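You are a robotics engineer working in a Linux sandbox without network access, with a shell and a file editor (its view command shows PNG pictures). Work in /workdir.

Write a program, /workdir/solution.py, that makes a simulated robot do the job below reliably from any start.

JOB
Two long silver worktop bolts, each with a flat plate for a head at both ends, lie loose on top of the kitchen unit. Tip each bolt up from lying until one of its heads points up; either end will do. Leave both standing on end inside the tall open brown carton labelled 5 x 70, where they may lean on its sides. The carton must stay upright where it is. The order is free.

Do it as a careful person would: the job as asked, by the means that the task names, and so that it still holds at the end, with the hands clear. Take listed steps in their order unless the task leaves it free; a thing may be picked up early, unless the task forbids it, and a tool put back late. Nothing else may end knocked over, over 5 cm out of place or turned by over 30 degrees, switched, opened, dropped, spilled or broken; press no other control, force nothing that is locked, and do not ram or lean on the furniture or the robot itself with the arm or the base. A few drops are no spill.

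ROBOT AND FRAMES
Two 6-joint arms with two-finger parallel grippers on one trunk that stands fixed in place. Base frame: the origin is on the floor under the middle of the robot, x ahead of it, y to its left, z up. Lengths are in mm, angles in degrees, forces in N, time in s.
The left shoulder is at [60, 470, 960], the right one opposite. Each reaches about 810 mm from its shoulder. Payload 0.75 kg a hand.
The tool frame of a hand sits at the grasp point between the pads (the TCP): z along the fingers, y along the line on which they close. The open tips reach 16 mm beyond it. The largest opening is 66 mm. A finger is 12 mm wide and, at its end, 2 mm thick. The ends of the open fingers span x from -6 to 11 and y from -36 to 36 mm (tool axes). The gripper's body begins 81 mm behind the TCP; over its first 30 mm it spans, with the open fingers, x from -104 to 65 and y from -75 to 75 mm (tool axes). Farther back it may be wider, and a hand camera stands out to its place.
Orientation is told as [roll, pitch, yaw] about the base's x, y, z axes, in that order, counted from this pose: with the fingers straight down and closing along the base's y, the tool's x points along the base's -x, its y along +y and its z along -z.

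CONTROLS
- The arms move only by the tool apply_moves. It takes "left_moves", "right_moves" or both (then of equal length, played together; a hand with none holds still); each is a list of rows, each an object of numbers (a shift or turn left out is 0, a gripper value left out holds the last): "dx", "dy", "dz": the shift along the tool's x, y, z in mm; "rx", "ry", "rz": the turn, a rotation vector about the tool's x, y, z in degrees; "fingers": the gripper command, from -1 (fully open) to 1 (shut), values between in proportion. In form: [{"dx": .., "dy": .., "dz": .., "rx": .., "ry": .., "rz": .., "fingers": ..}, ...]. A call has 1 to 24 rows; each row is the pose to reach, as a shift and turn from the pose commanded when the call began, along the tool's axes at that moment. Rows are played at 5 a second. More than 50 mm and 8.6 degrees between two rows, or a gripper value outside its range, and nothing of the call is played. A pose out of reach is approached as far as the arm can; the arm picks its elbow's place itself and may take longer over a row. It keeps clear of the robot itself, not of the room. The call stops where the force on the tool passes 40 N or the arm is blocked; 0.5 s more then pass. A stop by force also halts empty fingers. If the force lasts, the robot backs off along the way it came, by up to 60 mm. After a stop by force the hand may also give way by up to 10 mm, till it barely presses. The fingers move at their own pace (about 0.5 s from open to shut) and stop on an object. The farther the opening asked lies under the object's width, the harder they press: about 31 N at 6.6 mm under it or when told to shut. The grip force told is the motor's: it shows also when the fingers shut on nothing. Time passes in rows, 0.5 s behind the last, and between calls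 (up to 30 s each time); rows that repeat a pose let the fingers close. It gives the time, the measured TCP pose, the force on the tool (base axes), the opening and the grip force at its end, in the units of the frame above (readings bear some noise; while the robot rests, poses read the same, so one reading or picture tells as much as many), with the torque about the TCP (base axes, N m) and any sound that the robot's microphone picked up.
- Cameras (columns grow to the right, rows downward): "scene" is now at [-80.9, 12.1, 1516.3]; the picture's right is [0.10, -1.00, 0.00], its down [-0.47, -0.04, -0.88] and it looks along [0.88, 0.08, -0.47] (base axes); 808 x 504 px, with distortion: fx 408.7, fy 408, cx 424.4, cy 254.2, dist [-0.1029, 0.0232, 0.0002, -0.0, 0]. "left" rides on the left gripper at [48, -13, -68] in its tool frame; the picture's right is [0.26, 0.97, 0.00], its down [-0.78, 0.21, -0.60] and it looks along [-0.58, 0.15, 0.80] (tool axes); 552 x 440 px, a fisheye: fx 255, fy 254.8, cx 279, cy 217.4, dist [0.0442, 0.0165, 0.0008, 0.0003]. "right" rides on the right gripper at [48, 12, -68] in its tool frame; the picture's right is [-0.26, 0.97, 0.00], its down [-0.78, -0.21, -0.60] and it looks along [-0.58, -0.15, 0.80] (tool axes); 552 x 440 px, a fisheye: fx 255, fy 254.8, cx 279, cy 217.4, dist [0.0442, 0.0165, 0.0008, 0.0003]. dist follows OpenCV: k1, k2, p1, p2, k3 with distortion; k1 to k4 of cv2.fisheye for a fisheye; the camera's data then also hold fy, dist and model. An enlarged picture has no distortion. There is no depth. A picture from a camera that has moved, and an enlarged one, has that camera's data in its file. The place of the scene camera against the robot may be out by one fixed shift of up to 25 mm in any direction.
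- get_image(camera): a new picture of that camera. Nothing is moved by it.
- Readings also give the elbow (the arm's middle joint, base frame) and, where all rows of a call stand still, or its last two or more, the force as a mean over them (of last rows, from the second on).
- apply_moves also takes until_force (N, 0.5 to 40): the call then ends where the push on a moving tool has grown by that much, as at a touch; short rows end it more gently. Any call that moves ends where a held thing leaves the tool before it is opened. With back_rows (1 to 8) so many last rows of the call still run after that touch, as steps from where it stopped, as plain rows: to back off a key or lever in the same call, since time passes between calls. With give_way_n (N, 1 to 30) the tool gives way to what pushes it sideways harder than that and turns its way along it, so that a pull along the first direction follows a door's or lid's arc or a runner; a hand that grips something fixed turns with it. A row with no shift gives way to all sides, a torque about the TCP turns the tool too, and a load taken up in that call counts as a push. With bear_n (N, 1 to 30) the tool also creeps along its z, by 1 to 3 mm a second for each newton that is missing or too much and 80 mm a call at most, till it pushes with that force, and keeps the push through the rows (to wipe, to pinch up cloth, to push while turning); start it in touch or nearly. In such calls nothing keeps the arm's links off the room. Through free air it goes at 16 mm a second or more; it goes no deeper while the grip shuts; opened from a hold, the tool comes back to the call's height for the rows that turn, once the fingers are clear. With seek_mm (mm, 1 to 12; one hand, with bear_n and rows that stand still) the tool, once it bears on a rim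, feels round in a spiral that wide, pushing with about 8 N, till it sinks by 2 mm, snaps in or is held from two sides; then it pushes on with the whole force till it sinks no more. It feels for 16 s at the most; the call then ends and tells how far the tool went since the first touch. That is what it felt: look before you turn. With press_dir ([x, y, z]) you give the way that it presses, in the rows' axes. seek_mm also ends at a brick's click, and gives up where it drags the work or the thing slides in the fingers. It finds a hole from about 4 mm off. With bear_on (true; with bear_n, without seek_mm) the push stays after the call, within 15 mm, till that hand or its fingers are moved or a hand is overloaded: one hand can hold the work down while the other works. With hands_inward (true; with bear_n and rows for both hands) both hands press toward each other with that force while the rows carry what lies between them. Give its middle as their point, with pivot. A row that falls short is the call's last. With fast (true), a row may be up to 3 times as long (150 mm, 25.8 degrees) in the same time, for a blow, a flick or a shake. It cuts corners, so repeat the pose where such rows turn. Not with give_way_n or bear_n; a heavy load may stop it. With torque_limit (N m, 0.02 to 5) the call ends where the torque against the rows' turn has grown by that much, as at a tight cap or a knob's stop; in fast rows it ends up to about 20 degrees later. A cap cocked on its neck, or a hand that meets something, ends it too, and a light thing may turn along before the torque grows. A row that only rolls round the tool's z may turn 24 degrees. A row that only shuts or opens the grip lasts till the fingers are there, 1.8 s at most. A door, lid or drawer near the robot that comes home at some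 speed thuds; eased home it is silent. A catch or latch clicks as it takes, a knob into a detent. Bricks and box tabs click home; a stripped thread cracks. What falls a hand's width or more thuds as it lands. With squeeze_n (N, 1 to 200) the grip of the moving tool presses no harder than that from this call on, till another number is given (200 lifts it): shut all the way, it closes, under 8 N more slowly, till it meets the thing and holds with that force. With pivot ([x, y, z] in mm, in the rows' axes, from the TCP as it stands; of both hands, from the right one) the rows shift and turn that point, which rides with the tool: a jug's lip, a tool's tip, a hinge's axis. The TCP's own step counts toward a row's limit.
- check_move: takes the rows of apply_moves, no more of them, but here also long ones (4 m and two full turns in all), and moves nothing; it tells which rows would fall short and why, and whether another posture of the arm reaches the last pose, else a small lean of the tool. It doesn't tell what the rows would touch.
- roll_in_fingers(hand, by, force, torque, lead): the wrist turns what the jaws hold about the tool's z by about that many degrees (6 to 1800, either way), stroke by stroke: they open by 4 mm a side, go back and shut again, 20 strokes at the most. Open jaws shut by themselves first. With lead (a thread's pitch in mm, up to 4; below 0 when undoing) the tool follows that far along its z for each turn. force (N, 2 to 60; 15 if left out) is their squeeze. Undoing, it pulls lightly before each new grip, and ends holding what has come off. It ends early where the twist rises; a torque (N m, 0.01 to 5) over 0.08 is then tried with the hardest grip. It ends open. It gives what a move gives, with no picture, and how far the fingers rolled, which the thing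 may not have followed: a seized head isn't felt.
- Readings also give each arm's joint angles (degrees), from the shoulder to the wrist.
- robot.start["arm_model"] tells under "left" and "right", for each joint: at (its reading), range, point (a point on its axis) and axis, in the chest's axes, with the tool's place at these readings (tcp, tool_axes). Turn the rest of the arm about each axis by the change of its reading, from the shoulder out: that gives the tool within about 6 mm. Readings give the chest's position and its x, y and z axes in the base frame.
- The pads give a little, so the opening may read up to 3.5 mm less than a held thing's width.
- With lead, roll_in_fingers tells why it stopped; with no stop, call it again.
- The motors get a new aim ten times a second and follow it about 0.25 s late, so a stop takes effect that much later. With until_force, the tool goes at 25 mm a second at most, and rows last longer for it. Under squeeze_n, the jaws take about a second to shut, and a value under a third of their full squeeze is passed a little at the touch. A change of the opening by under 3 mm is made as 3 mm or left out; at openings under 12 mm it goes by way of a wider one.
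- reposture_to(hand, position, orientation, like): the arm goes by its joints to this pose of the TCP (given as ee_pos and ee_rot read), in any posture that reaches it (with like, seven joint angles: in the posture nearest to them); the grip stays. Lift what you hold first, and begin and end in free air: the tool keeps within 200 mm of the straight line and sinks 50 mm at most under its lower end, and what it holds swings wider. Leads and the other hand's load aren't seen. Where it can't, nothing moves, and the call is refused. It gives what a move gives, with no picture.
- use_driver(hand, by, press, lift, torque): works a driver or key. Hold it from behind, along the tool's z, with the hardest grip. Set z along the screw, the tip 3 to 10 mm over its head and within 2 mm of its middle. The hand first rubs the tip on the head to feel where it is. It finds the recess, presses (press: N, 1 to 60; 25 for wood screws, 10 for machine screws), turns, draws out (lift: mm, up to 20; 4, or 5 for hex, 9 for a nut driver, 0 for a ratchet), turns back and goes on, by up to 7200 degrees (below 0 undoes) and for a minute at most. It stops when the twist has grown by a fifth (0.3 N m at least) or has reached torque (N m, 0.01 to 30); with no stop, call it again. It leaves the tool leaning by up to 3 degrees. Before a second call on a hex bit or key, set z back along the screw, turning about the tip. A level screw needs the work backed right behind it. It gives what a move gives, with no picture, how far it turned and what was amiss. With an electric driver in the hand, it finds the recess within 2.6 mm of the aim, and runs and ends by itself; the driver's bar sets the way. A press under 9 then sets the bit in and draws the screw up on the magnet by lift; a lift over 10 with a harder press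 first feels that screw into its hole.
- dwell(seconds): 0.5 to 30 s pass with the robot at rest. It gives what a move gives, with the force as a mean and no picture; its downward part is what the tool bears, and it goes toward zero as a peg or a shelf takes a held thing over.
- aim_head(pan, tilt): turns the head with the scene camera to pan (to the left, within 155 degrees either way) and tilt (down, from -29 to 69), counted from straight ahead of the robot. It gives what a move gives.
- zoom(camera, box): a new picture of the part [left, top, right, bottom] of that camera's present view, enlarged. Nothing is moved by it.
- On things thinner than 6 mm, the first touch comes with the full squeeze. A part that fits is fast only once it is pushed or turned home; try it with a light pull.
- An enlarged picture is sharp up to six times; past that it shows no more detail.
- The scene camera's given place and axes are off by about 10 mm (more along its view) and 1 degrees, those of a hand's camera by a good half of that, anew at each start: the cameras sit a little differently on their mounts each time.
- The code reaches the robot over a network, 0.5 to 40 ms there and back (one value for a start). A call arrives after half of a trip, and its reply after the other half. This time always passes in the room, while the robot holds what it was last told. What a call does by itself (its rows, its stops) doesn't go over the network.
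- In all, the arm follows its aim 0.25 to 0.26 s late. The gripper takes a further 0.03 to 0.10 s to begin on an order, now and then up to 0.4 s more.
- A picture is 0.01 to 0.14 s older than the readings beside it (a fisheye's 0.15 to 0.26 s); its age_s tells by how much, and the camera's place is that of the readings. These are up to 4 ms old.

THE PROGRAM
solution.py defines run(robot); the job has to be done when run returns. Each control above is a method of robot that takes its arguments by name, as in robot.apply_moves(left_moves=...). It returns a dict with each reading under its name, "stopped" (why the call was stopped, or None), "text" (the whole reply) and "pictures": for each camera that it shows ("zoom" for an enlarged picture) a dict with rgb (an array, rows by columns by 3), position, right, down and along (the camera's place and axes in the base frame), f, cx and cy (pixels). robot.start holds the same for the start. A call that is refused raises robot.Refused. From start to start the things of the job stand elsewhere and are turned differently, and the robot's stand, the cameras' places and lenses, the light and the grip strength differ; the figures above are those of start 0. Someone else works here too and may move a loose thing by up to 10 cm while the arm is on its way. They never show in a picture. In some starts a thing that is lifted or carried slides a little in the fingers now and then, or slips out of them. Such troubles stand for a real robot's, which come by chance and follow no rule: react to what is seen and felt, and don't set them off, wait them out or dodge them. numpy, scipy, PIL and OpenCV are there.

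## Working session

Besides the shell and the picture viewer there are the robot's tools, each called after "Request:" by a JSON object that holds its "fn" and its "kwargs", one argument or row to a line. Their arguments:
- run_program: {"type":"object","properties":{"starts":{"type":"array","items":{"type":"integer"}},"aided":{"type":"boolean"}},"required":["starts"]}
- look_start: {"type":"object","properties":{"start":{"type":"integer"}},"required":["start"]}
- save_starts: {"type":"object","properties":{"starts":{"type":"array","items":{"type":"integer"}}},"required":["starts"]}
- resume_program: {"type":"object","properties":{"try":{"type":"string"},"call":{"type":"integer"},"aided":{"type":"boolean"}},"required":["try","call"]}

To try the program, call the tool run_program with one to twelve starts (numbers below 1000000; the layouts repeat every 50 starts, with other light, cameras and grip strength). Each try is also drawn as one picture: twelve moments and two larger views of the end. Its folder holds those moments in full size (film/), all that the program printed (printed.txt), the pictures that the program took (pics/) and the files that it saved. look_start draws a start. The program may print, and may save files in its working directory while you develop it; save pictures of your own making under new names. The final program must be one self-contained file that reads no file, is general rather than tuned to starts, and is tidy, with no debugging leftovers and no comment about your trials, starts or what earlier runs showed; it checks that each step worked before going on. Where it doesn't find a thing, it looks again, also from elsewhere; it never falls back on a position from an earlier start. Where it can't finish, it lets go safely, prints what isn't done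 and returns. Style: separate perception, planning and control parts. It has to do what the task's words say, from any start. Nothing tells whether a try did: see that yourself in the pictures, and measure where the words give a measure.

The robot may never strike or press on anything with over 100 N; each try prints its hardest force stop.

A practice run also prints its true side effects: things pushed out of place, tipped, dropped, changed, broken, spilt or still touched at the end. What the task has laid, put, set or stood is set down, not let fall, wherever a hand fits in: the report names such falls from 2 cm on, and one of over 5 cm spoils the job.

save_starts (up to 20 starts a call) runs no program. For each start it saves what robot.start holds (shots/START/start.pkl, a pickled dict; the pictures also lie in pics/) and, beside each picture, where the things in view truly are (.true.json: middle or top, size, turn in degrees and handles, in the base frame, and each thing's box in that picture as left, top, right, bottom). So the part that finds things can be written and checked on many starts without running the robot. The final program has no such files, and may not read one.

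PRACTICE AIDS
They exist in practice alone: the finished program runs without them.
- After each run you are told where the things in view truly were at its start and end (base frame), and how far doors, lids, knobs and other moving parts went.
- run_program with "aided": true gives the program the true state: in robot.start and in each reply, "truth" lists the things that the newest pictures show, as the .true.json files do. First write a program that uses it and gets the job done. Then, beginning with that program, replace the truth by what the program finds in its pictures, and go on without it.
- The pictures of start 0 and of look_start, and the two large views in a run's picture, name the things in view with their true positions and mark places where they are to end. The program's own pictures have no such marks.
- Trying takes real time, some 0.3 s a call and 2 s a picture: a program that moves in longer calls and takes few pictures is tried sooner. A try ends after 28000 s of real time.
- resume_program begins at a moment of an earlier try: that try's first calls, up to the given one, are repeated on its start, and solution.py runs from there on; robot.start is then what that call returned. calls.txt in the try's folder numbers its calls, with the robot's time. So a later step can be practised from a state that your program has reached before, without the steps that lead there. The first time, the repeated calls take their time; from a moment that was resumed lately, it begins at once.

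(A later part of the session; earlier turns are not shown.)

```bash
cd /workdir; cat src/f_control.py src/h_job.py; cat dev/debug.py
```

```text
# ======================================================================================
# Control
# ======================================================================================

TOOL_DOWN = np.diag([-1.0, 1.0, -1.0])
JOINT_FRICTION = np.array([0.17, 0.9, 0.5, 0.25, 0.25, 0.25])   # the lead that gets a joint going
JOINT_SAG = np.array([0.0, -0.7, 0.15, 0.0, 0.0, 0.0])          # the lead that bears its weight


class Arm:
    """One soft arm. Its pose is what it reads, put right by what the cameras last saw."""

    def __init__(self, robot, side):
        self.robot, self.side = robot, side
        self.model = Kinematics(robot.start, side)
        self.shift, self.twist = np.zeros(3), np.zeros(3)
        self.trim = np.zeros(6)
        self.fingers = -1.0
        self.note(robot.start)
        self.command, self.aim, self.home = self.reading, self.joints, self.joints

    def note(self, reply):
        axes = Rotation.from_euler("xyz", reply[f"{self.side}_ee_rot"], degrees=True).as_matrix()
        self.reading = make_pose(reply[f"{self.side}_ee_pos"], axes @ TOOL_DOWN)
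        self.opening = reply[f"{self.side}_grip_width"]

    @property
    def joints(self):
        return self.model.joints(self.reading)

    @property
    def pose(self):
        return moved(self.reading, self.shift, self.twist)

    def correct(self, pose):
        """Take it that the hand truly is at this pose."""
        self.shift, self.twist = np.split(offset(pose, self.reading), 2)

    def joints_for(self, poses):
        return self.model.joints(moved(poses, -self.shift, -self.twist))

    def play(self, commands):
        """Send command poses as rows, split so that none is too long."""
        poses = []
        for last, pose in zip([self.command] + commands, commands):
            parts = int(max(np.divide(gap(pose, last), (48, 8.3)))) + 1
            poses += [blend(last, pose, (k + 1) / parts) for k in range(parts)]
        for first in range(0, len(poses), 24):
            steps = inv(self.command) @ np.array(poses[first:first + 24])
            rows = [dict(zip(("dx", "dy", "dz", "rx", "ry", "rz", "fingers"),
                             map(float, (*step[:3, 3], *rotvec(step[:3, :3]), self.fingers))))
                    for step in steps]
            reply = self.robot.apply_moves(**{f"{self.side}_moves": rows})
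            self.note(reply)
            if reply["stopped"] or "out of reach" in reply["text"]:
                print("   t", reply["clock"], self.reading[:3, 3], reply["text"].splitlines()[-1] if reply["stopped"] else reply["text"][-600:]) #DBG
                self.command, self.aim = self.reading, self.joints
                raise Setback(f"the {self.side} arm stopped short: {reply['stopped'] or 'no reach'}")
            self.command = poses[first + len(rows) - 1]

    def follow(self, path):
        """Run through joint angles. Each joint's command leads by its friction, till it is there."""
        leads, lead = [], np.zeros(6)
        for step in np.diff([self.aim, *path], axis=0):
            lead = np.clip(lead + 8 * step, -JOINT_FRICTION, JOINT_FRICTION)
            leads.append(lead)
        self.aim = path[-1]
        joints = np.vstack([np.add(path, leads), self.aim + lead, self.aim + lead, self.aim])
        self.play(list(self.model.pose(joints + self.trim + JOINT_SAG)))
        LOG.append((self.side, path, self.trim.copy(), lead, self.joints)) #DBG

    def swing(self, stations):
        """Go through these joint angles, all joints moving evenly from one to the next."""
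        shares = np.linspace(0, 1, 100)[:, None]
        path = np.vstack([a + shares * (b - a) for a, b in zip([self.aim, *stations], stations)])
        poses = self.model.pose(path)
        efforts = [max(np.divide(gap(a, b), (28, 7))) for a, b in zip(poses, poses[1:])]
        done = np.cumsum([0] + efforts)
        marks = np.linspace(0, done[-1], int(done[-1]) + 2)[1:-1]
        self.follow([*path[np.searchsorted(done, marks)], path[-1]])

    def glide(self, *poses, step=15.0):
        """Go in straight lines through these poses, by so many millimetres a row."""
        path, start = [], moved(self.model.pose(self.aim), self.shift, self.twist)
        for pose in poses:
            rows = int(max(np.divide(gap(pose, start), (step, step / 3)))) + 1
            path += [blend(start, pose, (k + 1) / rows) for k in range(rows)]
            start = pose
        path = self.joints_for(np.array(path))
        if np.abs(np.diff([self.aim, *path], axis=0)).max() > 60:
            raise Setback(f"the {self.side} wrist would have to flip")
        self.follow(path)

    def settle(self, within=1.5):
        """In free air: trim the command till the arm reads what it aims at."""
        for _ in range(3):
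            if np.less(gap(self.reading, self.model.pose(self.aim)), (within, 1.5)).all():
                break
            goal, self.aim = self.aim, self.joints
            self.trim += 0.5 * (goal - self.aim)
            self.follow([goal])

    def relax(self):
        """Stop pressing on whatever the hand has met."""
        self.aim = self.joints
        self.follow([self.aim])

    def grip(self, opening):
        self.fingers = 1 - 2 * opening / FULL_OPENING
        self.play([self.command] * 4)


# ======================================================================================
# The job
# ======================================================================================

BOLTS = 2
MOST_STEPS = 24
PRESS = 2.5             # how far below the expected touch the fingertips are aimed

Hold = namedtuple("Hold", "arm end held")


class Job:
    """Fetches the bolts one by one, checks every step, and starts afresh after a setback."""

    def __init__(self, robot):
        self.arms = [Arm(robot, "left"), Arm(robot, "right")]
        self.cameras = Cameras(robot, self.arms)
        self.planner = Planner(self.arms)
        self.hold = None
        self.ways_out = {}
        self.failed_grips = []

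    def run(self):
        for _ in range(MOST_STEPS):
            try:
                self.back_out()
                if self.hold:
                    self.deliver()
                    continue
                self.survey()
                if len(self.planner.standing) == BOLTS:
                    return
                self.fetch()
            except Setback as setback:
                print(f"Setback: {setback}.")
                SETBACKS.append(setback) #DBG
                if len(SETBACKS) > 5: return #DBG

    def back_out(self):
        """Leave any tight place the way that was noted for it, and see what is still held."""
        if self.hold and not self.pinches(self.hold.arm):
            print("The bolt has slipped out of the fingers.")
            self.hold = None
        while self.ways_out:
            arm, poses = self.ways_out.popitem()
            if not (self.hold and self.hold.arm is arm) and arm.opening < GRIP_OPENING - 4:
                arm.grip(GRIP_OPENING)
            arm.glide(*poses)

    @staticmethod
    def pinches(arm):
        return arm.fingers > 0.9 and ROD_RADIUS < arm.opening < 3 * ROD_RADIUS

    def travel(self, arm, pose=None, more=()):
        """Swing an arm to a pose, or home."""
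        held = self.hold.held if self.hold and self.hold.arm is arm else None
        arm.twist = np.zeros(3)
        goal = arm.home if pose is None else arm.joints_for(pose)
        if np.abs(goal - arm.aim).max() > 1:
            arm.swing(self.planner.route(arm, goal, held, more))

    def survey(self):
        planner = self.planner
        for arm in self.arms:
            self.travel(arm)
        before, planner.carton = planner.carton, self.cameras.find_carton(planner.carton)
        planner.standing = [planner.carton @ inv(before) @ pose for pose in planner.standing]
        planner.lying = self.cameras.find_lying_bolts(planner.carton, BOLTS - len(planner.standing))

    def fetch(self):
        """Take a lying bolt by a stub and lift it."""
        planner = self.planner
        pick = planner.next_pick(self.failed_grips)
        if pick is None:
            raise Setback("no bolt lies within reach")
        _, arm, bolt, end, grip = pick
        print("pick", arm.side, end, round(pick.worth, 2)) #DBG
        self.failed_grips.append(bolt @ grip)
        self.approach(arm, bolt, end, grip, 45 if not arm.shift.any() else 22)
        if self.cameras.lying_bolt_at(bolt, planner.carton) is None:
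            arm.shift = planner.other(arm).shift.copy()
            raise Setback("the bolt has been moved")
        if not planner.other(arm).shift.any():
            planner.other(arm).shift = arm.shift.copy()
        self.pinch(arm, bolt, end, grip, PRESS)
        planner.lying = [pose for pose in planner.lying if pose is not bolt]
        self.hold = Hold(arm, end, inv(arm.pose) @ bolt)
        self.ways_out.pop(arm)
        arm.glide(*way_up(bolt, end, grip), step=10)
        self.hold = self.hold._replace(held=self.cameras.bolt_in_hand(arm, self.hold.held, end))
        print("held", offset(inv(self.hold.held), grip).round(1)) #DBG
        self.failed_grips.pop()

    def approach(self, arm, bolt, end, grip, doubt, others=()):
        """Bring a hand to where it sees the whole bolt, and put its pose right by that."""
        arm.fingers = 1 - 2 * GRIP_OPENING / FULL_OPENING
        self.travel(arm, way_in(bolt, end, grip)[0], [(BOLT, bolt)])
        self.cameras.bolt_before_hand(arm, bolt, end, doubt, 8, others)

    def pinch(self, arm, bolt, end, grip, press, others=()):
        """Close in on a stub, looking again at each step, and shut the fingers on it."""
        def look():
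            self.cameras.bolt_before_hand(arm, bolt, end, 6, 3, others)

        far, near, close, there = way_in(bolt, end, grip)
        up = unit(np.cross(bolt[:3, 0], np.cross(-there[:3, 2], bolt[:3, 0])))
        outward = end * bolt[:3, 0]
        self.ways_out[arm] = [near, far]
        arm.glide(near)
        look()
        target = moved(there, -press * up)
        for _ in range(4):
            arm.glide(close, step=10)
            arm.settle()
            look()
            arm.glide(target, step=6)
            arm.relax() if press else arm.settle(1.0)
            look()
            miss = arm.pose[:3, 3] - there[:3, 3]
            print("pinch miss: out, up, aside", np.round([miss @ outward, miss @ up, miss @ there[:3, 1]], 1)) #DBG
            if miss @ outward < 2.5 and miss @ up < 2.5 and abs(miss @ there[:3, 1]) < 3.5:
                arm.grip(0)
                print("opening", arm.opening) #DBG
                if self.pinches(arm):
                    return
                arm.grip(GRIP_OPENING)
                miss = -4 * outward
            target = moved(target, -0.6 * miss)
        raise Setback("the fingers did not get hold of the stub")

    def deliver(self):
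        arm, end, held = self.hold
        plan = self.planner.placing(arm, held, end)
        print("deliver", arm.side, round(plan.worth, 2), round(self.planner.worth_by_other(arm, end), 2)) #DBG
        if plan.worth < self.planner.worth_by_other(arm, end):
            self.hand_over()
        elif plan.worth > -np.inf:
            self.place(plan)
        else:
            raise Setback("neither hand reaches into the carton")

    def hand_over(self):
        """Pass the bolt to the other hand, which takes the stub at its free end."""
        giver, end, held = self.hold
        taker = self.planner.other(giver)
        self.travel(taker)
        worth, bolt, grip = self.planner.handover(giver, held, end)
        if worth == -np.inf:
            raise Setback("the hands find no place to meet")
        self.travel(giver, bolt @ inv(held))
        giver.settle()
        self.check_hold()
        bolt = giver.pose @ held
        others = [(hand_shape(giver.opening), giver.pose)]
        self.approach(taker, bolt, -end, grip, 25, others)
        self.pinch(taker, bolt, -end, grip, 0, others)
        self.hold = Hold(taker, -end, inv(taker.pose) @ bolt)
        self.ways_out = {giver: [way_off(bolt, end, inv(held))]}
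        self.back_out()
        self.travel(giver, None, [(BOLT, bolt)])
        self.hold = self.hold._replace(held=self.cameras.bolt_in_hand(taker, self.hold.held, -end))
        print("held", offset(inv(self.hold.held), grip).round(1)) #DBG

    def check_hold(self):
        """See that the bolt still sits in the fingers as it did."""
        arm, end, held = self.hold
        seen = self.cameras.bolt_in_hand(arm, held, end, [(CARTON, self.planner.carton)])
        plate = make_pose(PLATE_X[end] * X)
        if np.greater(gap(seen @ plate, held @ plate), (4, 7)).any():
            self.hold = self.hold._replace(held=seen)
            raise Setback("the bolt has slid in the fingers")

    def gauge(self, shift, turn):
        """Put the arm's pose right by where the head sees its bolt against the carton."""
        arm, end, held = self.hold
        self.check_hold()
        fit = self.cameras.bolt_over_carton(arm.pose @ held, end, self.planner.carton, shift, turn)
        if fit.score < SURE - 0.1:
            raise Setback("the held bolt is not to be seen from the head")
        arm.correct(fit.pose @ inv(held))
        truth_check(self, fit.pose) #DBG

    def foot_miss(self, pose):
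        arm, end, held = self.hold
        foot = held @ np.r_[-end * BOLT_HALF * X, 1]
        return ((arm.pose - pose) @ foot)[:3]

    def place(self, plan):
        """Lower the held bolt into the carton, stand it on the floor and let go."""
        arm, end, held = self.hold
        planner = self.planner
        self.travel(planner.other(arm))
        self.travel(arm, plan.beside)
        self.gauge(25, 8)
        plan = planner.placing(arm, held, end, 1, plan.side)
        if plan.worth == -np.inf:
            raise Setback("the carton is out of reach after all")
        arm.glide(plan.beside)
        self.ways_out[arm] = [plan.beside]
        for _ in range(4):
            arm.glide(plan.above)
            arm.settle()
            self.gauge(8, 2)
            print("above miss", self.foot_miss(plan.above).round(1)) #DBG
            if np.linalg.norm(self.foot_miss(plan.above)[:2]) < 3:
                break
        self.ways_out[arm] = [plan.inside[0], plan.above, plan.beside]
        arm.glide(*plan.inside, step=7)
        self.gauge(8, 2)
        print("inside miss", self.foot_miss(plan.inside[-1]).round(1)) #DBG
        self.ways_out[arm].insert(0, plan.inside[1])
        arm.glide(*plan.down, step=8)
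        self.gauge(6, 1)
        print("down miss", self.foot_miss(plan.down[-1]).round(1)) #DBG
        planner.standing.append(arm.pose @ held)
        self.hold = None
        self.ways_out[arm] = [plan.away]
        arm.relax()
        self.back_out()
        self.look_inside()

    def look_inside(self):
        planner = self.planner
        views = {arm: planner.lookout(arm, self.cameras.lenses[arm]) for arm in self.arms}
        arm = max(views, key=lambda arm: views[arm][0])
        print("lookout", arm.side, round(views[arm][0], 2)) #DBG
        self.travel(planner.other(arm))
        arm.fingers = -1.0
        self.travel(arm, views[arm][1])
        planner.standing = self.cameras.bolts_in_carton(arm, planner.carton, planner.standing)


def run(robot):
    robot = Spy(robot) #DBG
    try: #DBG
     Job(robot).run() #DBG
    finally: #DBG
     dump(robot) #DBG

import pickle, time
np.set_printoptions(precision=1,suppress=True,linewidth=170)
LOG=[]; NOTES=[]; SETBACKS=[]; STATE={}
class Spy:
    def __init__(s,robot): s.r=robot; s.start=robot.start; s.Refused=robot.Refused; STATE['n']=0; STATE['truth']=robot.start.get('truth'); STATE['spy']=s; STATE['clock']=0
    def __getattr__(s,name):
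        def call(**kw):
            r=getattr(s.r,name)(**kw); STATE['n']+=1
            if r.get('truth'): STATE['truth']=r['truth']
            if 'clock' in r: STATE['clock']=r['clock']
            return r
        return call
def pack(v): return dict(jpg=cv2.imencode('.png',v.rgb)[1],pose=v.pose.copy(),focal=v.focal,centre=v.centre,lens=v.lens,fisheye=v.fisheye,blockers=[(sh.solids,p,g) for sh,p,g in v.blockers])
def note(tag,fit,views,shape,prior=None):
    print(f"#{len(NOTES)} c{STATE['n']} t{STATE['clock']:.0f} {tag}",'none' if not fit else f'{fit.score:.2f} n{fit.count}',offset(fit.pose,prior) if fit and prior is not None else '')
    NOTES.append(dict(tag=tag,pose=fit and fit.pose,score=fit and fit.score,prior=prior,views=[pack(v) for v in views],shape='BOLT' if shape is BOLT else 'CARTON',truth=STATE['truth']))
def truth_check(job,pose):
    th=STATE['truth']
    if not th: return
    c=[t for t in th if 'box' in t['name']]; bs=[t for t in th if 'bolt' in t['name']]
    if not c or not bs: return
    c=c[0]; R=rot(c['yaw']*Z); C=make_pose(np.array([*c['centre'][:2],945.])-4*R[:,1],R); P=C@inv(job.planner.carton)@pose
    b=min(bs,key=lambda t:np.linalg.norm(t['centre']-P[:3,3]))
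    print('   vs truth: centre',P[:3,3]-b['centre'],'tilt',round(np.degrees(np.arcsin(abs(P[2,0]))),1),b['tilt'])
def dump(robot): pickle.dump(dict(notes=NOTES,log=LOG,truth=robot.start.get('truth')),open('data.pkl','wb'))
```

```bash
cd /workdir; ls runs; cat runs/010_start2/printed.txt | head -120; cat dev/tools.py dev/show.py
```

```text
002_start1
004_start4
005_start4
006_start4
007_start0
007_start1
007_start3
007_start6
007_start7
007_start8
008_start10
008_start11
008_start12
008_start13
008_start2
008_start5
008_start56
008_start9
009_start2
009_start9
010_start2
010_start4
#0 c5 t4 carton 0.84 n232 
#1 c7 t7 carton 0.86 n232 
#2 c11 t12 lying 0.72 n180 
#3 c15 t15 lying 0.74 n180 
pick right -1 -0.12
#4 c18 t21 before hand 0.63 n292 [-6.1  4.3 -2.3  0.4  1.  -0.6]
#5 c20 t23 lying 0.72 n180 
#6 c23 t26 before hand 0.61 n170 [ 2.   1.4  2.1  0.2 -0.2  0.1]
#7 c27 t30 before hand 0.59 n161 [ 0.4  0.1 -0.8  0.  -0.3  0.1]
#8 c31 t33 before hand 0.66 n148 [ 2.4 -0.1  0.8 -0.3 -0.2  0.4]
pinch miss: out, up, aside [ 0.8 -1.3 -0.2]
opening 5.0
#9 c35 t38 in hand 0.49 n158 [-5.9  1.1 19.3 -0.5 -1.2  0.1]
held [-5.2 -1.8 17.1  0.4 -1.7  0.4]
deliver right -0.0 -1.66
#10 c39 t46 in hand 0.67 n145 [-2.6  0.  -3.   1.2 -0.1  0.2]
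Setback: the bolt has slid in the fingers.
deliver right -0.0 -1.66
#11 c41 t46 in hand 0.69 n150 [0.2 0.1 0.  1.7 1.3 1.1]
#12 c44 t49 register 0.84 n232 
#13 c47 t52 register 0.83 n232 
#14 c49 t54 register 0.83 n232 
#15 c49 t54 stereo 0.75 n413 [-27.1  -1.9   1.6   1.5  -0.9  -6.1]
   vs truth: centre [-2.1  0.3 -1.4] tilt 88.6 91
#16 c54 t61 in hand 0.73 n152 [0.2 0.3 0.2 0.8 1.3 0.7]
#17 c56 t63 register 0.84 n232 
#18 c58 t66 register 0.82 n232 
#19 c60 t68 register 0.83 n232 
#20 c60 t68 stereo 0.73 n433 [ 4.2 -7.6  2.  -0.3 -0.5 -0.8]
   vs truth: centre [-2.  -0.6 -0.1] tilt 89.1 90
above miss [ 5.7 -7.4  2.9]
#21 c64 t71 in hand 0.69 n159 [-1.  -0.1  4.9  0.1  1.6  0.2]
Setback: the bolt has slid in the fingers.
deliver right -0.0 -1.66
#22 c68 t76 in hand 0.69 n155 [ 1.9  0.1 -3.6 -0.4  2.  -0.3]
#23 c70 t78 register 0.85 n232 
#24 c72 t80 register 0.83 n232 
#25 c74 t82 register 0.85 n232 
#26 c74 t82 stereo 0.67 n469 [ 0.8 -7.  -0.2  2.2 -2.1 -6.6]
   vs truth: centre [-3.6  0.6 -0.2] tilt 86.1 93
#27 c79 t89 in hand 0.74 n157 [ 0.4  0.3 -2.9  0.2 -0.5  0.2]
#28 c81 t91 register 0.84 n232 
#29 c83 t94 register 0.79 n232 
#30 c85 t96 register 0.82 n232 
#31 c85 t96 stereo 0.68 n489 [-0.4  0.7  1.9 -0.  -0.3 -1.2]
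   vs truth: centre [-2.5 -0.4  0.4] tilt 89.6 89
above miss [0.5 2.4 2.4]
#32 c88 t100 in hand 0.72 n159 [-0.9  0.  -0.2  1.  -0.6  0.5]
#33 c90 t102 register 0.83 n232 
#34 c92 t104 register 0.79 n232 
#35 c94 t106 register 0.82 n232 
#36 c94 t106 stereo 0.62 n442 [ 1.8 -0.8 -0.6 -0.1  0.1 -1.3]
   vs truth: centre [-1.  -0.1  0.4] tilt 89.9 89
inside miss [ 2.7 -1.5  1.4]
#37 c97 t112 in hand 0.57 n64 [ 0.1 -0.1 -0.2 -0.1  0.2  0.1]
#38 c99 t113 register 0.84 n213 
#39 c101 t116 register 0.80 n211 
#40 c103 t118 register 0.82 n214 
#41 c103 t118 stereo 0.47 n205 [ 2.9 -2.1  1.5 -0.5  0.2 -0.1]
   vs truth: centre [0.1 0.4 0.2] tilt 84.9 85
down miss [ 4.3 -4.4  2. ]
lookout right -0.62
#42 c110 t130 peek 0.23 n165 [-12.5   8.1 -37.3   3.    1.   -0. ]
#43 c114 t139 carton again 0.86 n232 
#44 c118 t143 lying 0.73 n180 
pick left 1 -0.55
#45 c121 t149 before hand 0.66 n250 [ 5.1 -3.2 -7.4 -1.1  0.6  0.8]
#46 c123 t151 lying 0.71 n180 
#47 c126 t153 before hand 0.71 n225 [-0.1 -0.2  1.2  0.  -0.4 -0.1]
#48 c131 t158 before hand 0.68 n213 [-0.7  0.3  0.4 -0.  -0.3 -0. ]
#49 c135 t161 before hand 0.66 n201 [ 2.1  0.1  1.2 -0.2 -0.2  0. ]
pinch miss: out, up, aside [ 0.8 -2.1  0.7]
opening 5.0
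66.1, 370.0, 1228.7]
right_ee_pos: [300.2, -468.7, 1160.6]
right_ee_rot: [0.6, -0.8, -0.2]
right_ft_force: [0.3, 0.3, 0.0]
right_wrist_torque: [0.04, 0.08, 0.02]
right_grip_width: 65.7
right_grip_force: 0.1
right_joint angles: [-0.2, -19.9, 0.0, 90.9, 0.7, 108.3, 0.2]
right_elbow: [14.1, -470.1, 1262.1]
left joints allow a turn about the tool's z of: [290.0, -50.0]
chest position: [-0.1, -0.1, 960.2]
chest axes: [[1.0, 0.0, 0.0], [0.0, 1.0, 0.0], [0.0, 0.0, 1.0]]
head pan, tilt: [-21.9, 36.1]
stopped in row 6 (left hand): the held thing left the tool; the commanded pose is now the measured one
Setback: the left arm stopped short: stopped in row 6 (left hand): the held thing left the tool; the commanded pose is now the measured one.
The bolt has slipped out of the fingers.
#50 c140 t171 carton again 0.85 n232 
#51 c144 t174 lying 0.73 n179 
pick left 1 -0.89
#52 c147 t180 before hand 0.68 n252 [-2.1  0.5 -0.8 -1.3  0.4  0.6]
#53 c149 t181 lying 0.70 n180 
#54 c152 t184 before hand 0.67 n223 [ 1.   1.6 -0.4  0.5  0.2  0.2]
#55 c158 t190 before hand 0.70 n213 [ 0.4  0.8  0.2  0.1  0.4 -0.1]
#56 c162 t193 before hand 0.68 n208 [ 3.   0.1  2.3 -0.1 -0.6  0. ]
pinch miss: out, up, aside [0.9 0.  1.4]
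opening 5.0
9, 371.0, 1231.0]
right_ee_pos: [300.1, -468.9, 1160.7]
right_ee_rot: [0.6, -0.8, -0.2]
right_ft_force: [0.8, -0.3, -0.2]
right_wrist_torque: [0.0, -0.01, 0.03]
right_grip_width: 65.7
right_grip_force: 0.0
right_joint angles: [-0.2, -20.0, 0.0, 90.9, 0.6, 108.2, 0.2]
right_elbow: [14.1, -470.1, 1262.1]
left joints allow a turn about the tool's z of: [290.0, -50.0]
chest position: [-0.1, -0.1, 960.2]
chest axes: [[1.0, 0.0, 0.0], [0.0, 1.0, 0.0], [0.0, 0.0, 1.0]]
head pan, tilt: [-21.9, 36.1]
stopped in row 11 (left hand): the held thing left the tool; the commanded pose is now the measured one
Setback: the left arm stopped short: stopped in row 11 (left hand): the held thing left the tool; the commanded pose is now the measured one.
The bolt has slipped out of the fingers.
#57 c167 t204 carton again 0.86 n232 
#58 c171 t207 lying 0.72 n171 
pick left 1 -1.1
#59 c174 t212 before hand 0.50 n188 [ 1.   0.6  5.3 -0.8 -3.4  1.2]
#60 c176 t214 lying 0.68 n172 
import pickle,glob,time,json,sys
import numpy as np
np.set_printoptions(precision=2,suppress=True,linewidth=170)
LOG=[]
for f in sorted(glob.glob('/workdir/src/*.py')): exec(compile(open(f).read(),f,'exec'))
def draw(view,items,up=1):
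    im=view.rgb[:,:,::-1].copy()
    if up!=1: im=cv2.resize(im,None,fx=up,fy=up,interpolation=cv2.INTER_CUBIC)
    for shape,pose in items:
        pts,px,n=view.outline(shape,pose); use=view.inside(px)&view.unblocked(pts)
        if not use.any(): continue
        e,m=view.nearest_edges(px[use],n[use],1.0)
        for p,nn,mm in zip((px[use]+.5)*up-.5,n[use],m):
            t=nn[::-1]*[-1,1]*1.5*up
            cv2.line(im,tuple(np.round((p-t)*16).astype(int)),tuple(np.round((p+t)*16).astype(int)),(0,255,0) if mm>0.4 else (0,0,255),1,cv2.LINE_AA,4)
    return im
def crop(view,im,shape,pose,size,pad=12):
    px=view.project(carry(pose,shape.corners)); lo=np.clip(px.min(0)-pad,0,view.size-20).astype(int); hi=np.clip(px.max(0)+pad,lo+20,view.size).astype(int)
    k=im.shape[1]/view.size[0]; c=im[int(lo[1]*k):int(hi[1]*k),int(lo[0]*k):int(hi[0]*k)]
    return fitin(c,size)
def fitin(c,size):
    s=min(size[0]/c.shape[1],size[1]/c.shape[0]); c=cv2.resize(c,(max(1,int(c.shape[1]*s)),max(1,int(c.shape[0]*s))),interpolation=cv2.INTER_AREA if s<1 else cv2.INTER_CUBIC)
    return np.pad(c,((0,size[1]-c.shape[0]),(0,size[0]-c.shape[1]),(0,0)))
def grid(ims,cols,out='/workdir/dbg/m.png'):
    ims=list(ims)
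    while len(ims)%cols: ims.append(np.zeros_like(ims[0]))
    cv2.imwrite(out,np.vstack([np.hstack(ims[k:k+cols]) for k in range(0,len(ims),cols)]))
def label(im,t): cv2.putText(im,t,(3,14),0,0.45,(0,255,255),1,cv2.LINE_AA); return im
def true_carton(t):
    R=rot(t['yaw']*Z); return make_pose(np.array([*t['centre'][:2],945.])-4*R[:,1],R)
def true_bolt(t): return make_pose(t['centre'],rot(t['yaw']*Z))
def load_pic(f):
    d=json.load(open(f[:-3]+'json')); d['rgb']=cv2.imread(f)[:,:,::-1].copy(); return d

R0=np.diag([-1.,1,-1])
def read_pose(r,side): return make_pose(r[side+'_ee_pos'],Rotation.from_euler('xyz',r[side+'_ee_rot'],degrees=True).as_matrix()@R0)
def unpack(p):
    v=View(dict(rgb=cv2.imdecode(p['jpg'],1),position=p['pose'][:3,3],right=p['pose'][:3,0],down=p['pose'][:3,1],along=p['pose'][:3,2],f=p['focal'][0],fy=p['focal'][1],cx=p['centre'][0],cy=p['centre'][1],dist=p['lens'],model='fisheye' if p['fisheye'] else ''))
    v.blockers=[(Shape(s),P,g) for s,P,g in p['blockers']]; return v
def notes(run): return pickle.load(open(f'/workdir/runs/{run}/data.pkl','rb'))['notes']
"""show.py cols size run:note[:view] ...   (view -1 default; suffix r = raw)"""
from tools import *
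cols,size=int(sys.argv[1]),int(sys.argv[2]); ims=[]; cache={}
for a in sys.argv[3:]:
    raw=a.endswith('r'); f=a.rstrip('r').split(':'); 
    if f[0]: run=f[0].replace('_','_start')
    n=cache.setdefault(run,None) or notes(run); cache[run]=n; x=n[int(f[1])]; v=unpack(x['views'][int(f[2]) if len(f)>2 else -1])
    g=np.log(0.45)/np.log(np.clip(np.percentile(v.rgb,70),20,115)/255); v.rgb=(255*(v.rgb/255.)**g).astype(np.uint8)
    ims.append(label(fitin(draw(v,[] if raw or x['pose'] is None else [(globals()[x['shape']],x['pose'])],1),(size,size if v.size[0]<600 else size)),f"{run} #{f[1]} {x['tag']} {x['score'] or 0:.2f}"))
grid(ims,cols)
```

View /workdir/runs/010_start2/film.png

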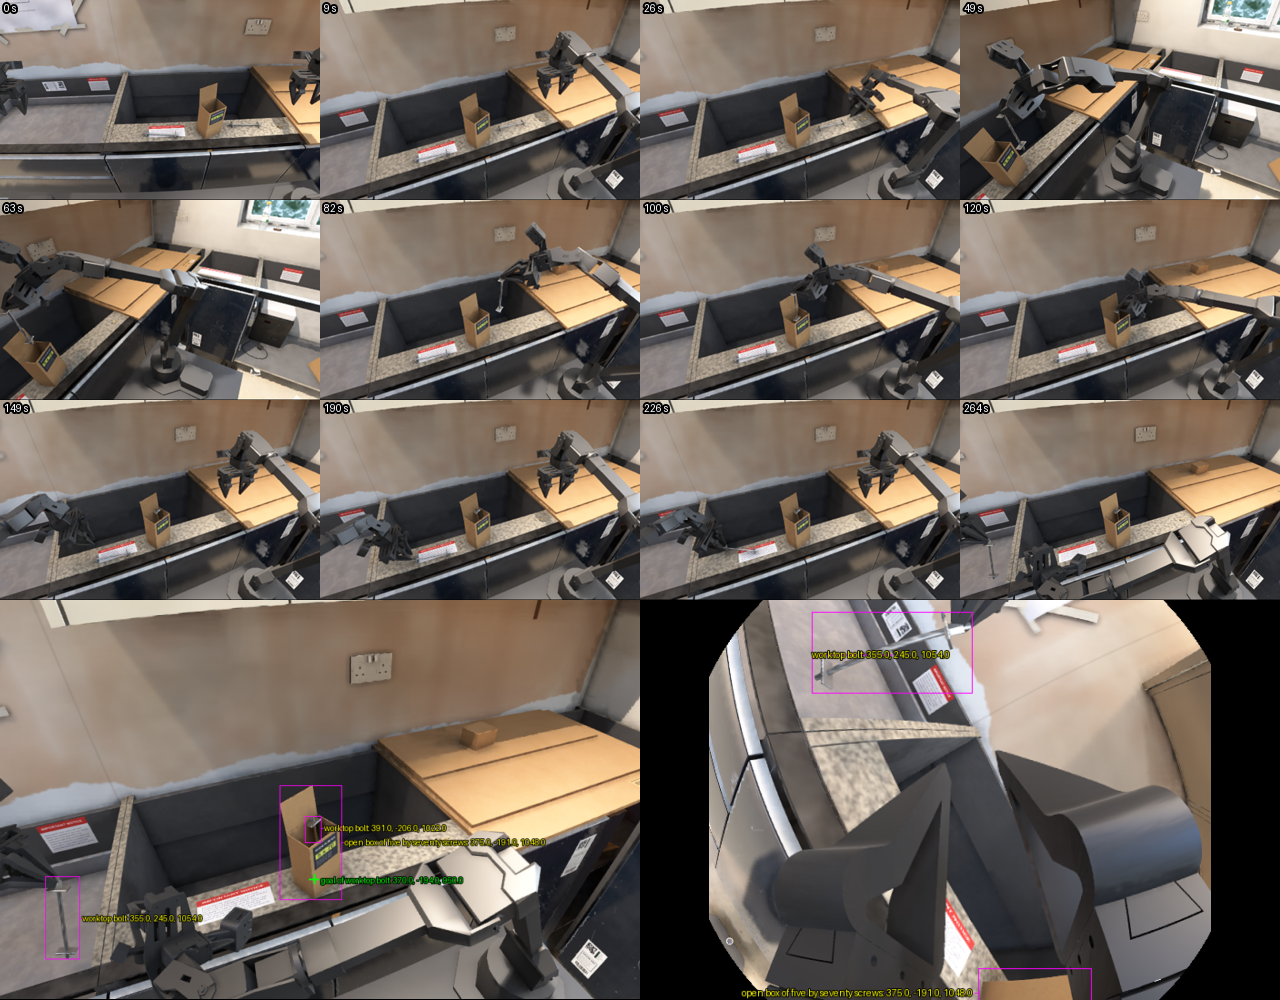

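```bash
cd /workdir; tail -n +121 runs/010_start2/printed.txt; echo; cat runs/010_start4/printed.txt | grep -v '^[a-z_ ]*:' | head -90
```

```text
#61 c179 t217 before hand 0.42 n244 [-6.6  2.  -4.9  0.7  1.3  0.4]
#62 c183 t220 before hand 0.58 n217 [-3.4 -1.4 -3.9  0.3  0.2 -0. ]
#63 c187 t224 before hand 0.61 n208 [-0.4 -0.1 -0.5  0.6  0.2  0.4]
pinch miss: out, up, aside [-3.   1.2  0.4]
opening 15.0
#64 c192 t229 before hand 0.56 n217 [ 0.3 -0.4  0.2 -0.4  0.2 -0.3]
#65 c196 t232 before hand 0.64 n216 [ 1.2 -0.4 -2.7  0.1  1.4 -0.1]
pinch miss: out, up, aside [ 0.5  0.6 -0.4]
opening 5.1
#66 c200 t237 in hand 0.43 n218 [-41.   -0.2  35.5   1.  -41.4  -0.6]
held [  6.7   2.7   1.4  -6.2  -1.2 -40.1]
deliver left -inf -1.12
#67 c206 t248 in hand 0.71 n70 [-59.4  -0.2  16.1  -1.8 -49.    1.2]
Setback: the bolt has slid in the fingers.
deliver left -inf -1.12
#68 c210 t253 in hand 0.61 n70 [ 1.  -0.1 -2.4  0.  -0.1 -0.7]
#69 c214 t264 before hand 0.22 n296 [19.6  9.3  0.8  3.4 -0.8 -2.5]
Setback: the bolt is not where it was.

#0 c5 t4 carton 0.88 n232 
#1 c7 t6 carton 0.88 n232 
#2 c11 t12 lying 0.73 n175 
#3 c15 t15 lying 0.68 n180 
pick right -1 -0.21
#4 c18 t21 before hand 0.63 n330 [ -9.9 -22.7   8.    2.    0.4  -2.9]
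#5 c20 t23 lying 0.67 n180 
#6 c23 t26 before hand 0.57 n168 [ 0.9 -2.1 -0.4 -0.8 -0.7 -0.5]
#7 c29 t32 before hand 0.50 n162 [ 0.7 -0.7 -0.4 -0.7  0.4 -0.4]
#8 c33 t36 before hand 0.65 n138 [-1.   0.2  0.7  0.1  0.  -0. ]
opening 5.1
9, 470.0, 1262.9]
right joints allow a turn about the tool's z of: [90.0, -260.0]
head pan, tilt: [-2.0, 36.0]
stopped in row 9 (right hand): the held thing left the tool; the commanded pose is now the measured one
Setback: the right arm stopped short: stopped in row 9 (right hand): the held thing left the tool; the commanded pose is now the measured one.
The bolt has slipped out of the fingers.
#9 c38 t45 carton again 0.88 n232 
#10 c42 t49 lying 0.73 n175 
#11 c46 t52 lying 0.71 n179 
pick right -1 -0.12
#12 c49 t59 before hand 0.66 n298 [ 0.3  1.9  0.5 -0.5  0.4 -4. ]
#13 c51 t61 lying 0.68 n179 
#14 c54 t63 before hand 0.67 n169 [ 0.6  0.4  1.2  0.  -0.4  0.1]
#15 c60 t70 before hand 0.73 n158 [ 1.4  0.1 -2.1 -0.   1.8 -0. ]
#16 c64 t73 before hand 0.50 n146 [ 1.9  0.1  1.3 -0.1  0.5  0.2]
opening 5.1
#17 c68 t78 in hand 0.70 n140 [ 0.2  0.8 -1.3 -0.4 -0.1 -0.6]
held [-1.2  0.  -1.3 -0.2 -0.3  0.1]
deliver right -0.06 -1.45
#18 c72 t85 in hand 0.79 n143 [ 0.5 -0.  -0.9  0.5  1.5  0.2]
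#19 c75 t88 register 0.87 n212 
#20 c78 t90 register 0.82 n232 
#21 c80 t92 register 0.84 n232 
#22 c80 t92 stereo 0.77 n318 [ 0.9  8.1  2.2  4.  -0.4 -2.3]
#23 c87 t102 in hand 0.74 n143 [0.9 0.  0.2 0.4 0.7 0.2]
#24 c89 t104 register 0.88 n224 
#25 c91 t107 register 0.85 n232 
#26 c93 t109 register 0.86 n232 
#27 c93 t109 stereo 0.73 n309 [-0.4 -0.4  1.4  0.1  0.  -0.1]
above miss [-0.5  0.6 -1.2]
#28 c96 t113 in hand 0.75 n140 [-0.1 -0.   0.6  0.6 -0.   0.3]
#29 c98 t116 register 0.87 n176 
#30 c100 t118 register 0.84 n215 
#31 c102 t120 register 0.87 n204 
#32 c102 t120 stereo 0.77 n116 [-1.8  0.2  1.4  0.1 -0.1 -0. ]
inside miss [-0.4  0.2 -1.7]
#33 c105 t125 in hand 0.26 n4 [ 0.1 -0.  -0.2 -0.  -0.2  0.1]
Setback: the bolt is not to be seen in the hand.
deliver right -0.06 -1.45
#34 c109 t132 in hand 0.77 n140 [-0.   0.   0.5  0.7  0.   0.4]
#35 c111 t134 register 0.85 n214 
#36 c113 t137 register 0.82 n232 
#37 c115 t139 register 0.83 n232 
#38 c115 t139 stereo 0.79 n316 [-0.4  5.9  1.9  4.  -0.4 -2.3]
#39 c121 t147 in hand 0.73 n139 [ 0.6  0.  -0.7  1.3  0.1  0.6]
#40 c123 t149 register 0.88 n224 
#41 c125 t152 register 0.85 n232 
#42 c127 t154 register 0.87 n232 
#43 c127 t154 stereo 0.75 n308 [ 0.4  0.1  0.4  0.3  0.3 -1.2]
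above miss [ 1.2 -1.1 -0.9]
#44 c130 t158 in hand 0.74 n141 [-0.2 -0.   1.   3.2 -0.3  1.5]
#45 c132 t160 register 0.87 n173 
#46 c134 t162 register 0.84 n214 
#47 c136 t164 register 0.87 n200 
#48 c136 t164 stereo 0.76 n98 [-2.8  0.7  1.6 -0.   0.2 -0.3]
inside miss [ 0.5  0.2 -6.7]
#49 c139 t169 in hand 0.26 n4 [ 0.3 -0.  -0.4 -0.1 -0.5  0.1]
Setback: the bolt is not to be seen in the hand.
deliver right -0.06 -1.45
#50 c143 t176 in hand 0.73 n139 [ 0.5  0.1 -0.4  1.7 -0.1  0.8]
#51 c145 t178 register 0.85 n214 
#52 c147 t181 register 0.83 n232 
#53 c149 t183 register 0.82 n232 
#54 c149 t183 stereo 0.78 n321 [-1.4  5.7  2.6  4.1 -0.1 -5.3]
#55 c153 t188 in hand 0.69 n140 [-0.1  0.   0.9  3.5  0.2  1.8]
#56 c155 t190 register 0.88 n224 
#57 c157 t192 register 0.85 n232 
#58 c159 t194 register 0.87 n232 
#59 c159 t194 stereo 0.60 n307 [-1.7 -0.6  2.   0.2  0.1 -1.2]
above miss [-0.4 -0.1  1.2]
#60 c162 t199 in hand 0.71 n142 [-1.3 -0.1  3.4  1.8  0.1  0.9]
#61 c164 t201 register 0.86 n176 
#62 c166 t203 register 0.84 n215 
#63 c168 t205 register 0.87 n204 
#64 c168 t205 stereo 0.68 n115 [-1.8  0.4  1.7 -0.   0.  -0.1]
inside miss [ 3.  -0.6 -4. ]
#65 c171 t210 in hand 0.25 n4 [ 0.1 -0.  -0.1 -0.  -0.1  0. ]
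Setback: the bolt is not to be seen in the hand.
deliver right -0.06 -1.45
```

```bash
cd /workdir/dev; python show.py 3 420 010_2:49r :56r :65r :66r :67r 010_4:8r :16r :17r 010_2:8r
```

```text
(no output)
```

View /workdir/dbg/m.png

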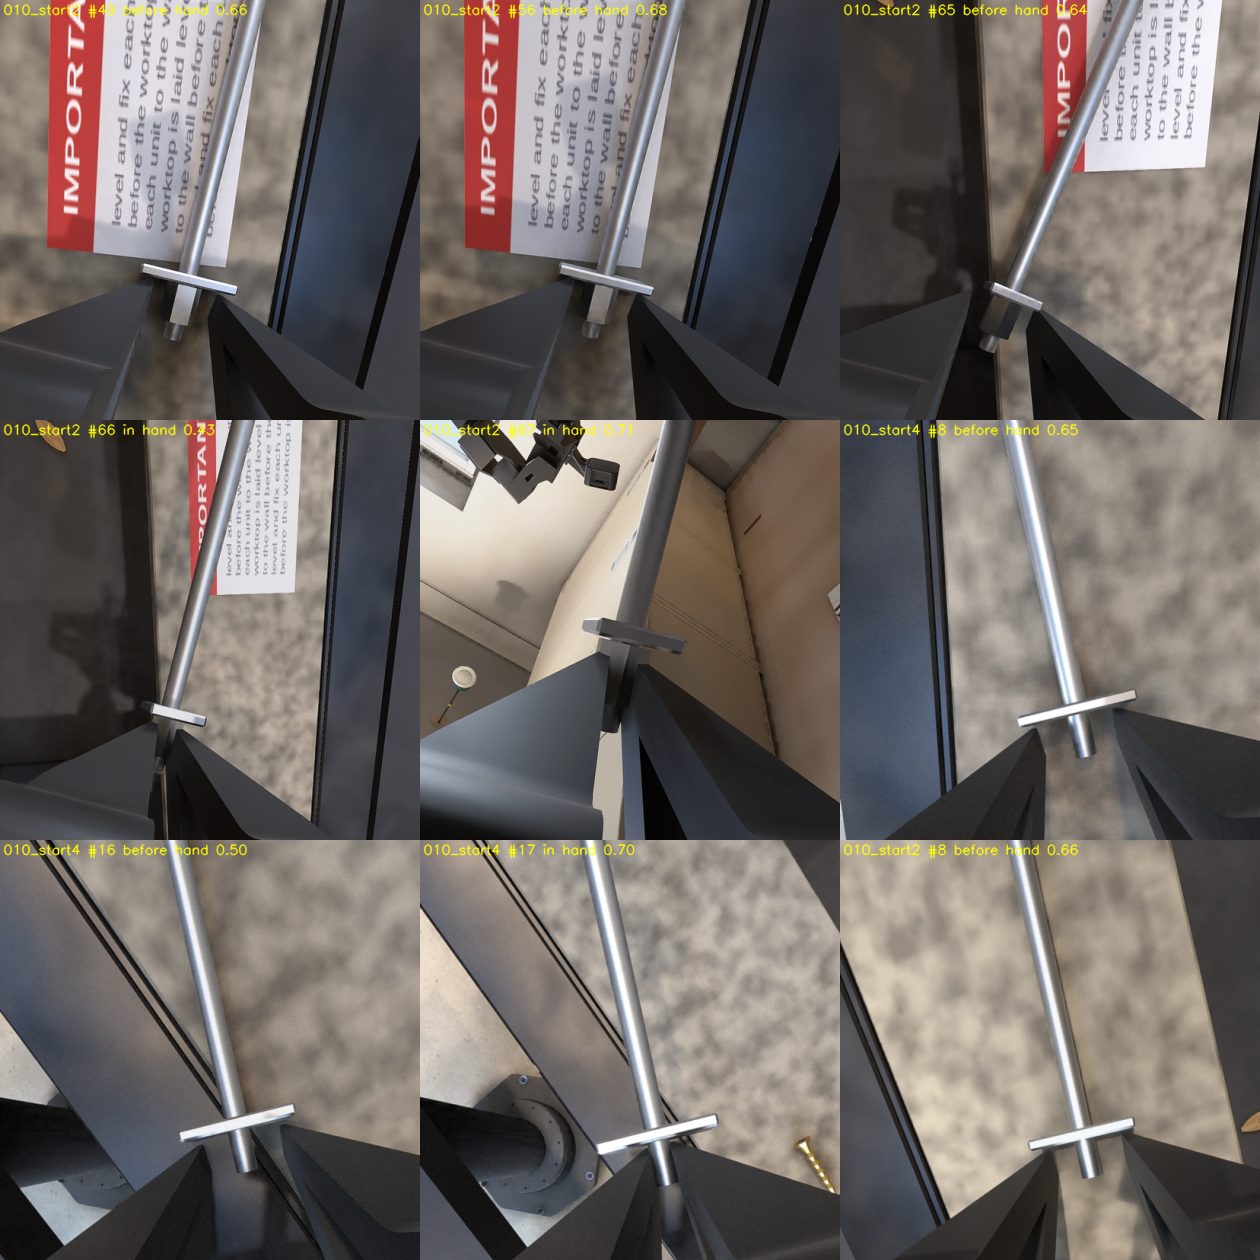

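```bash
cd /workdir/dev; python show.py 2 600 010_2:42:0r :42r
```

```text
(no output)
```

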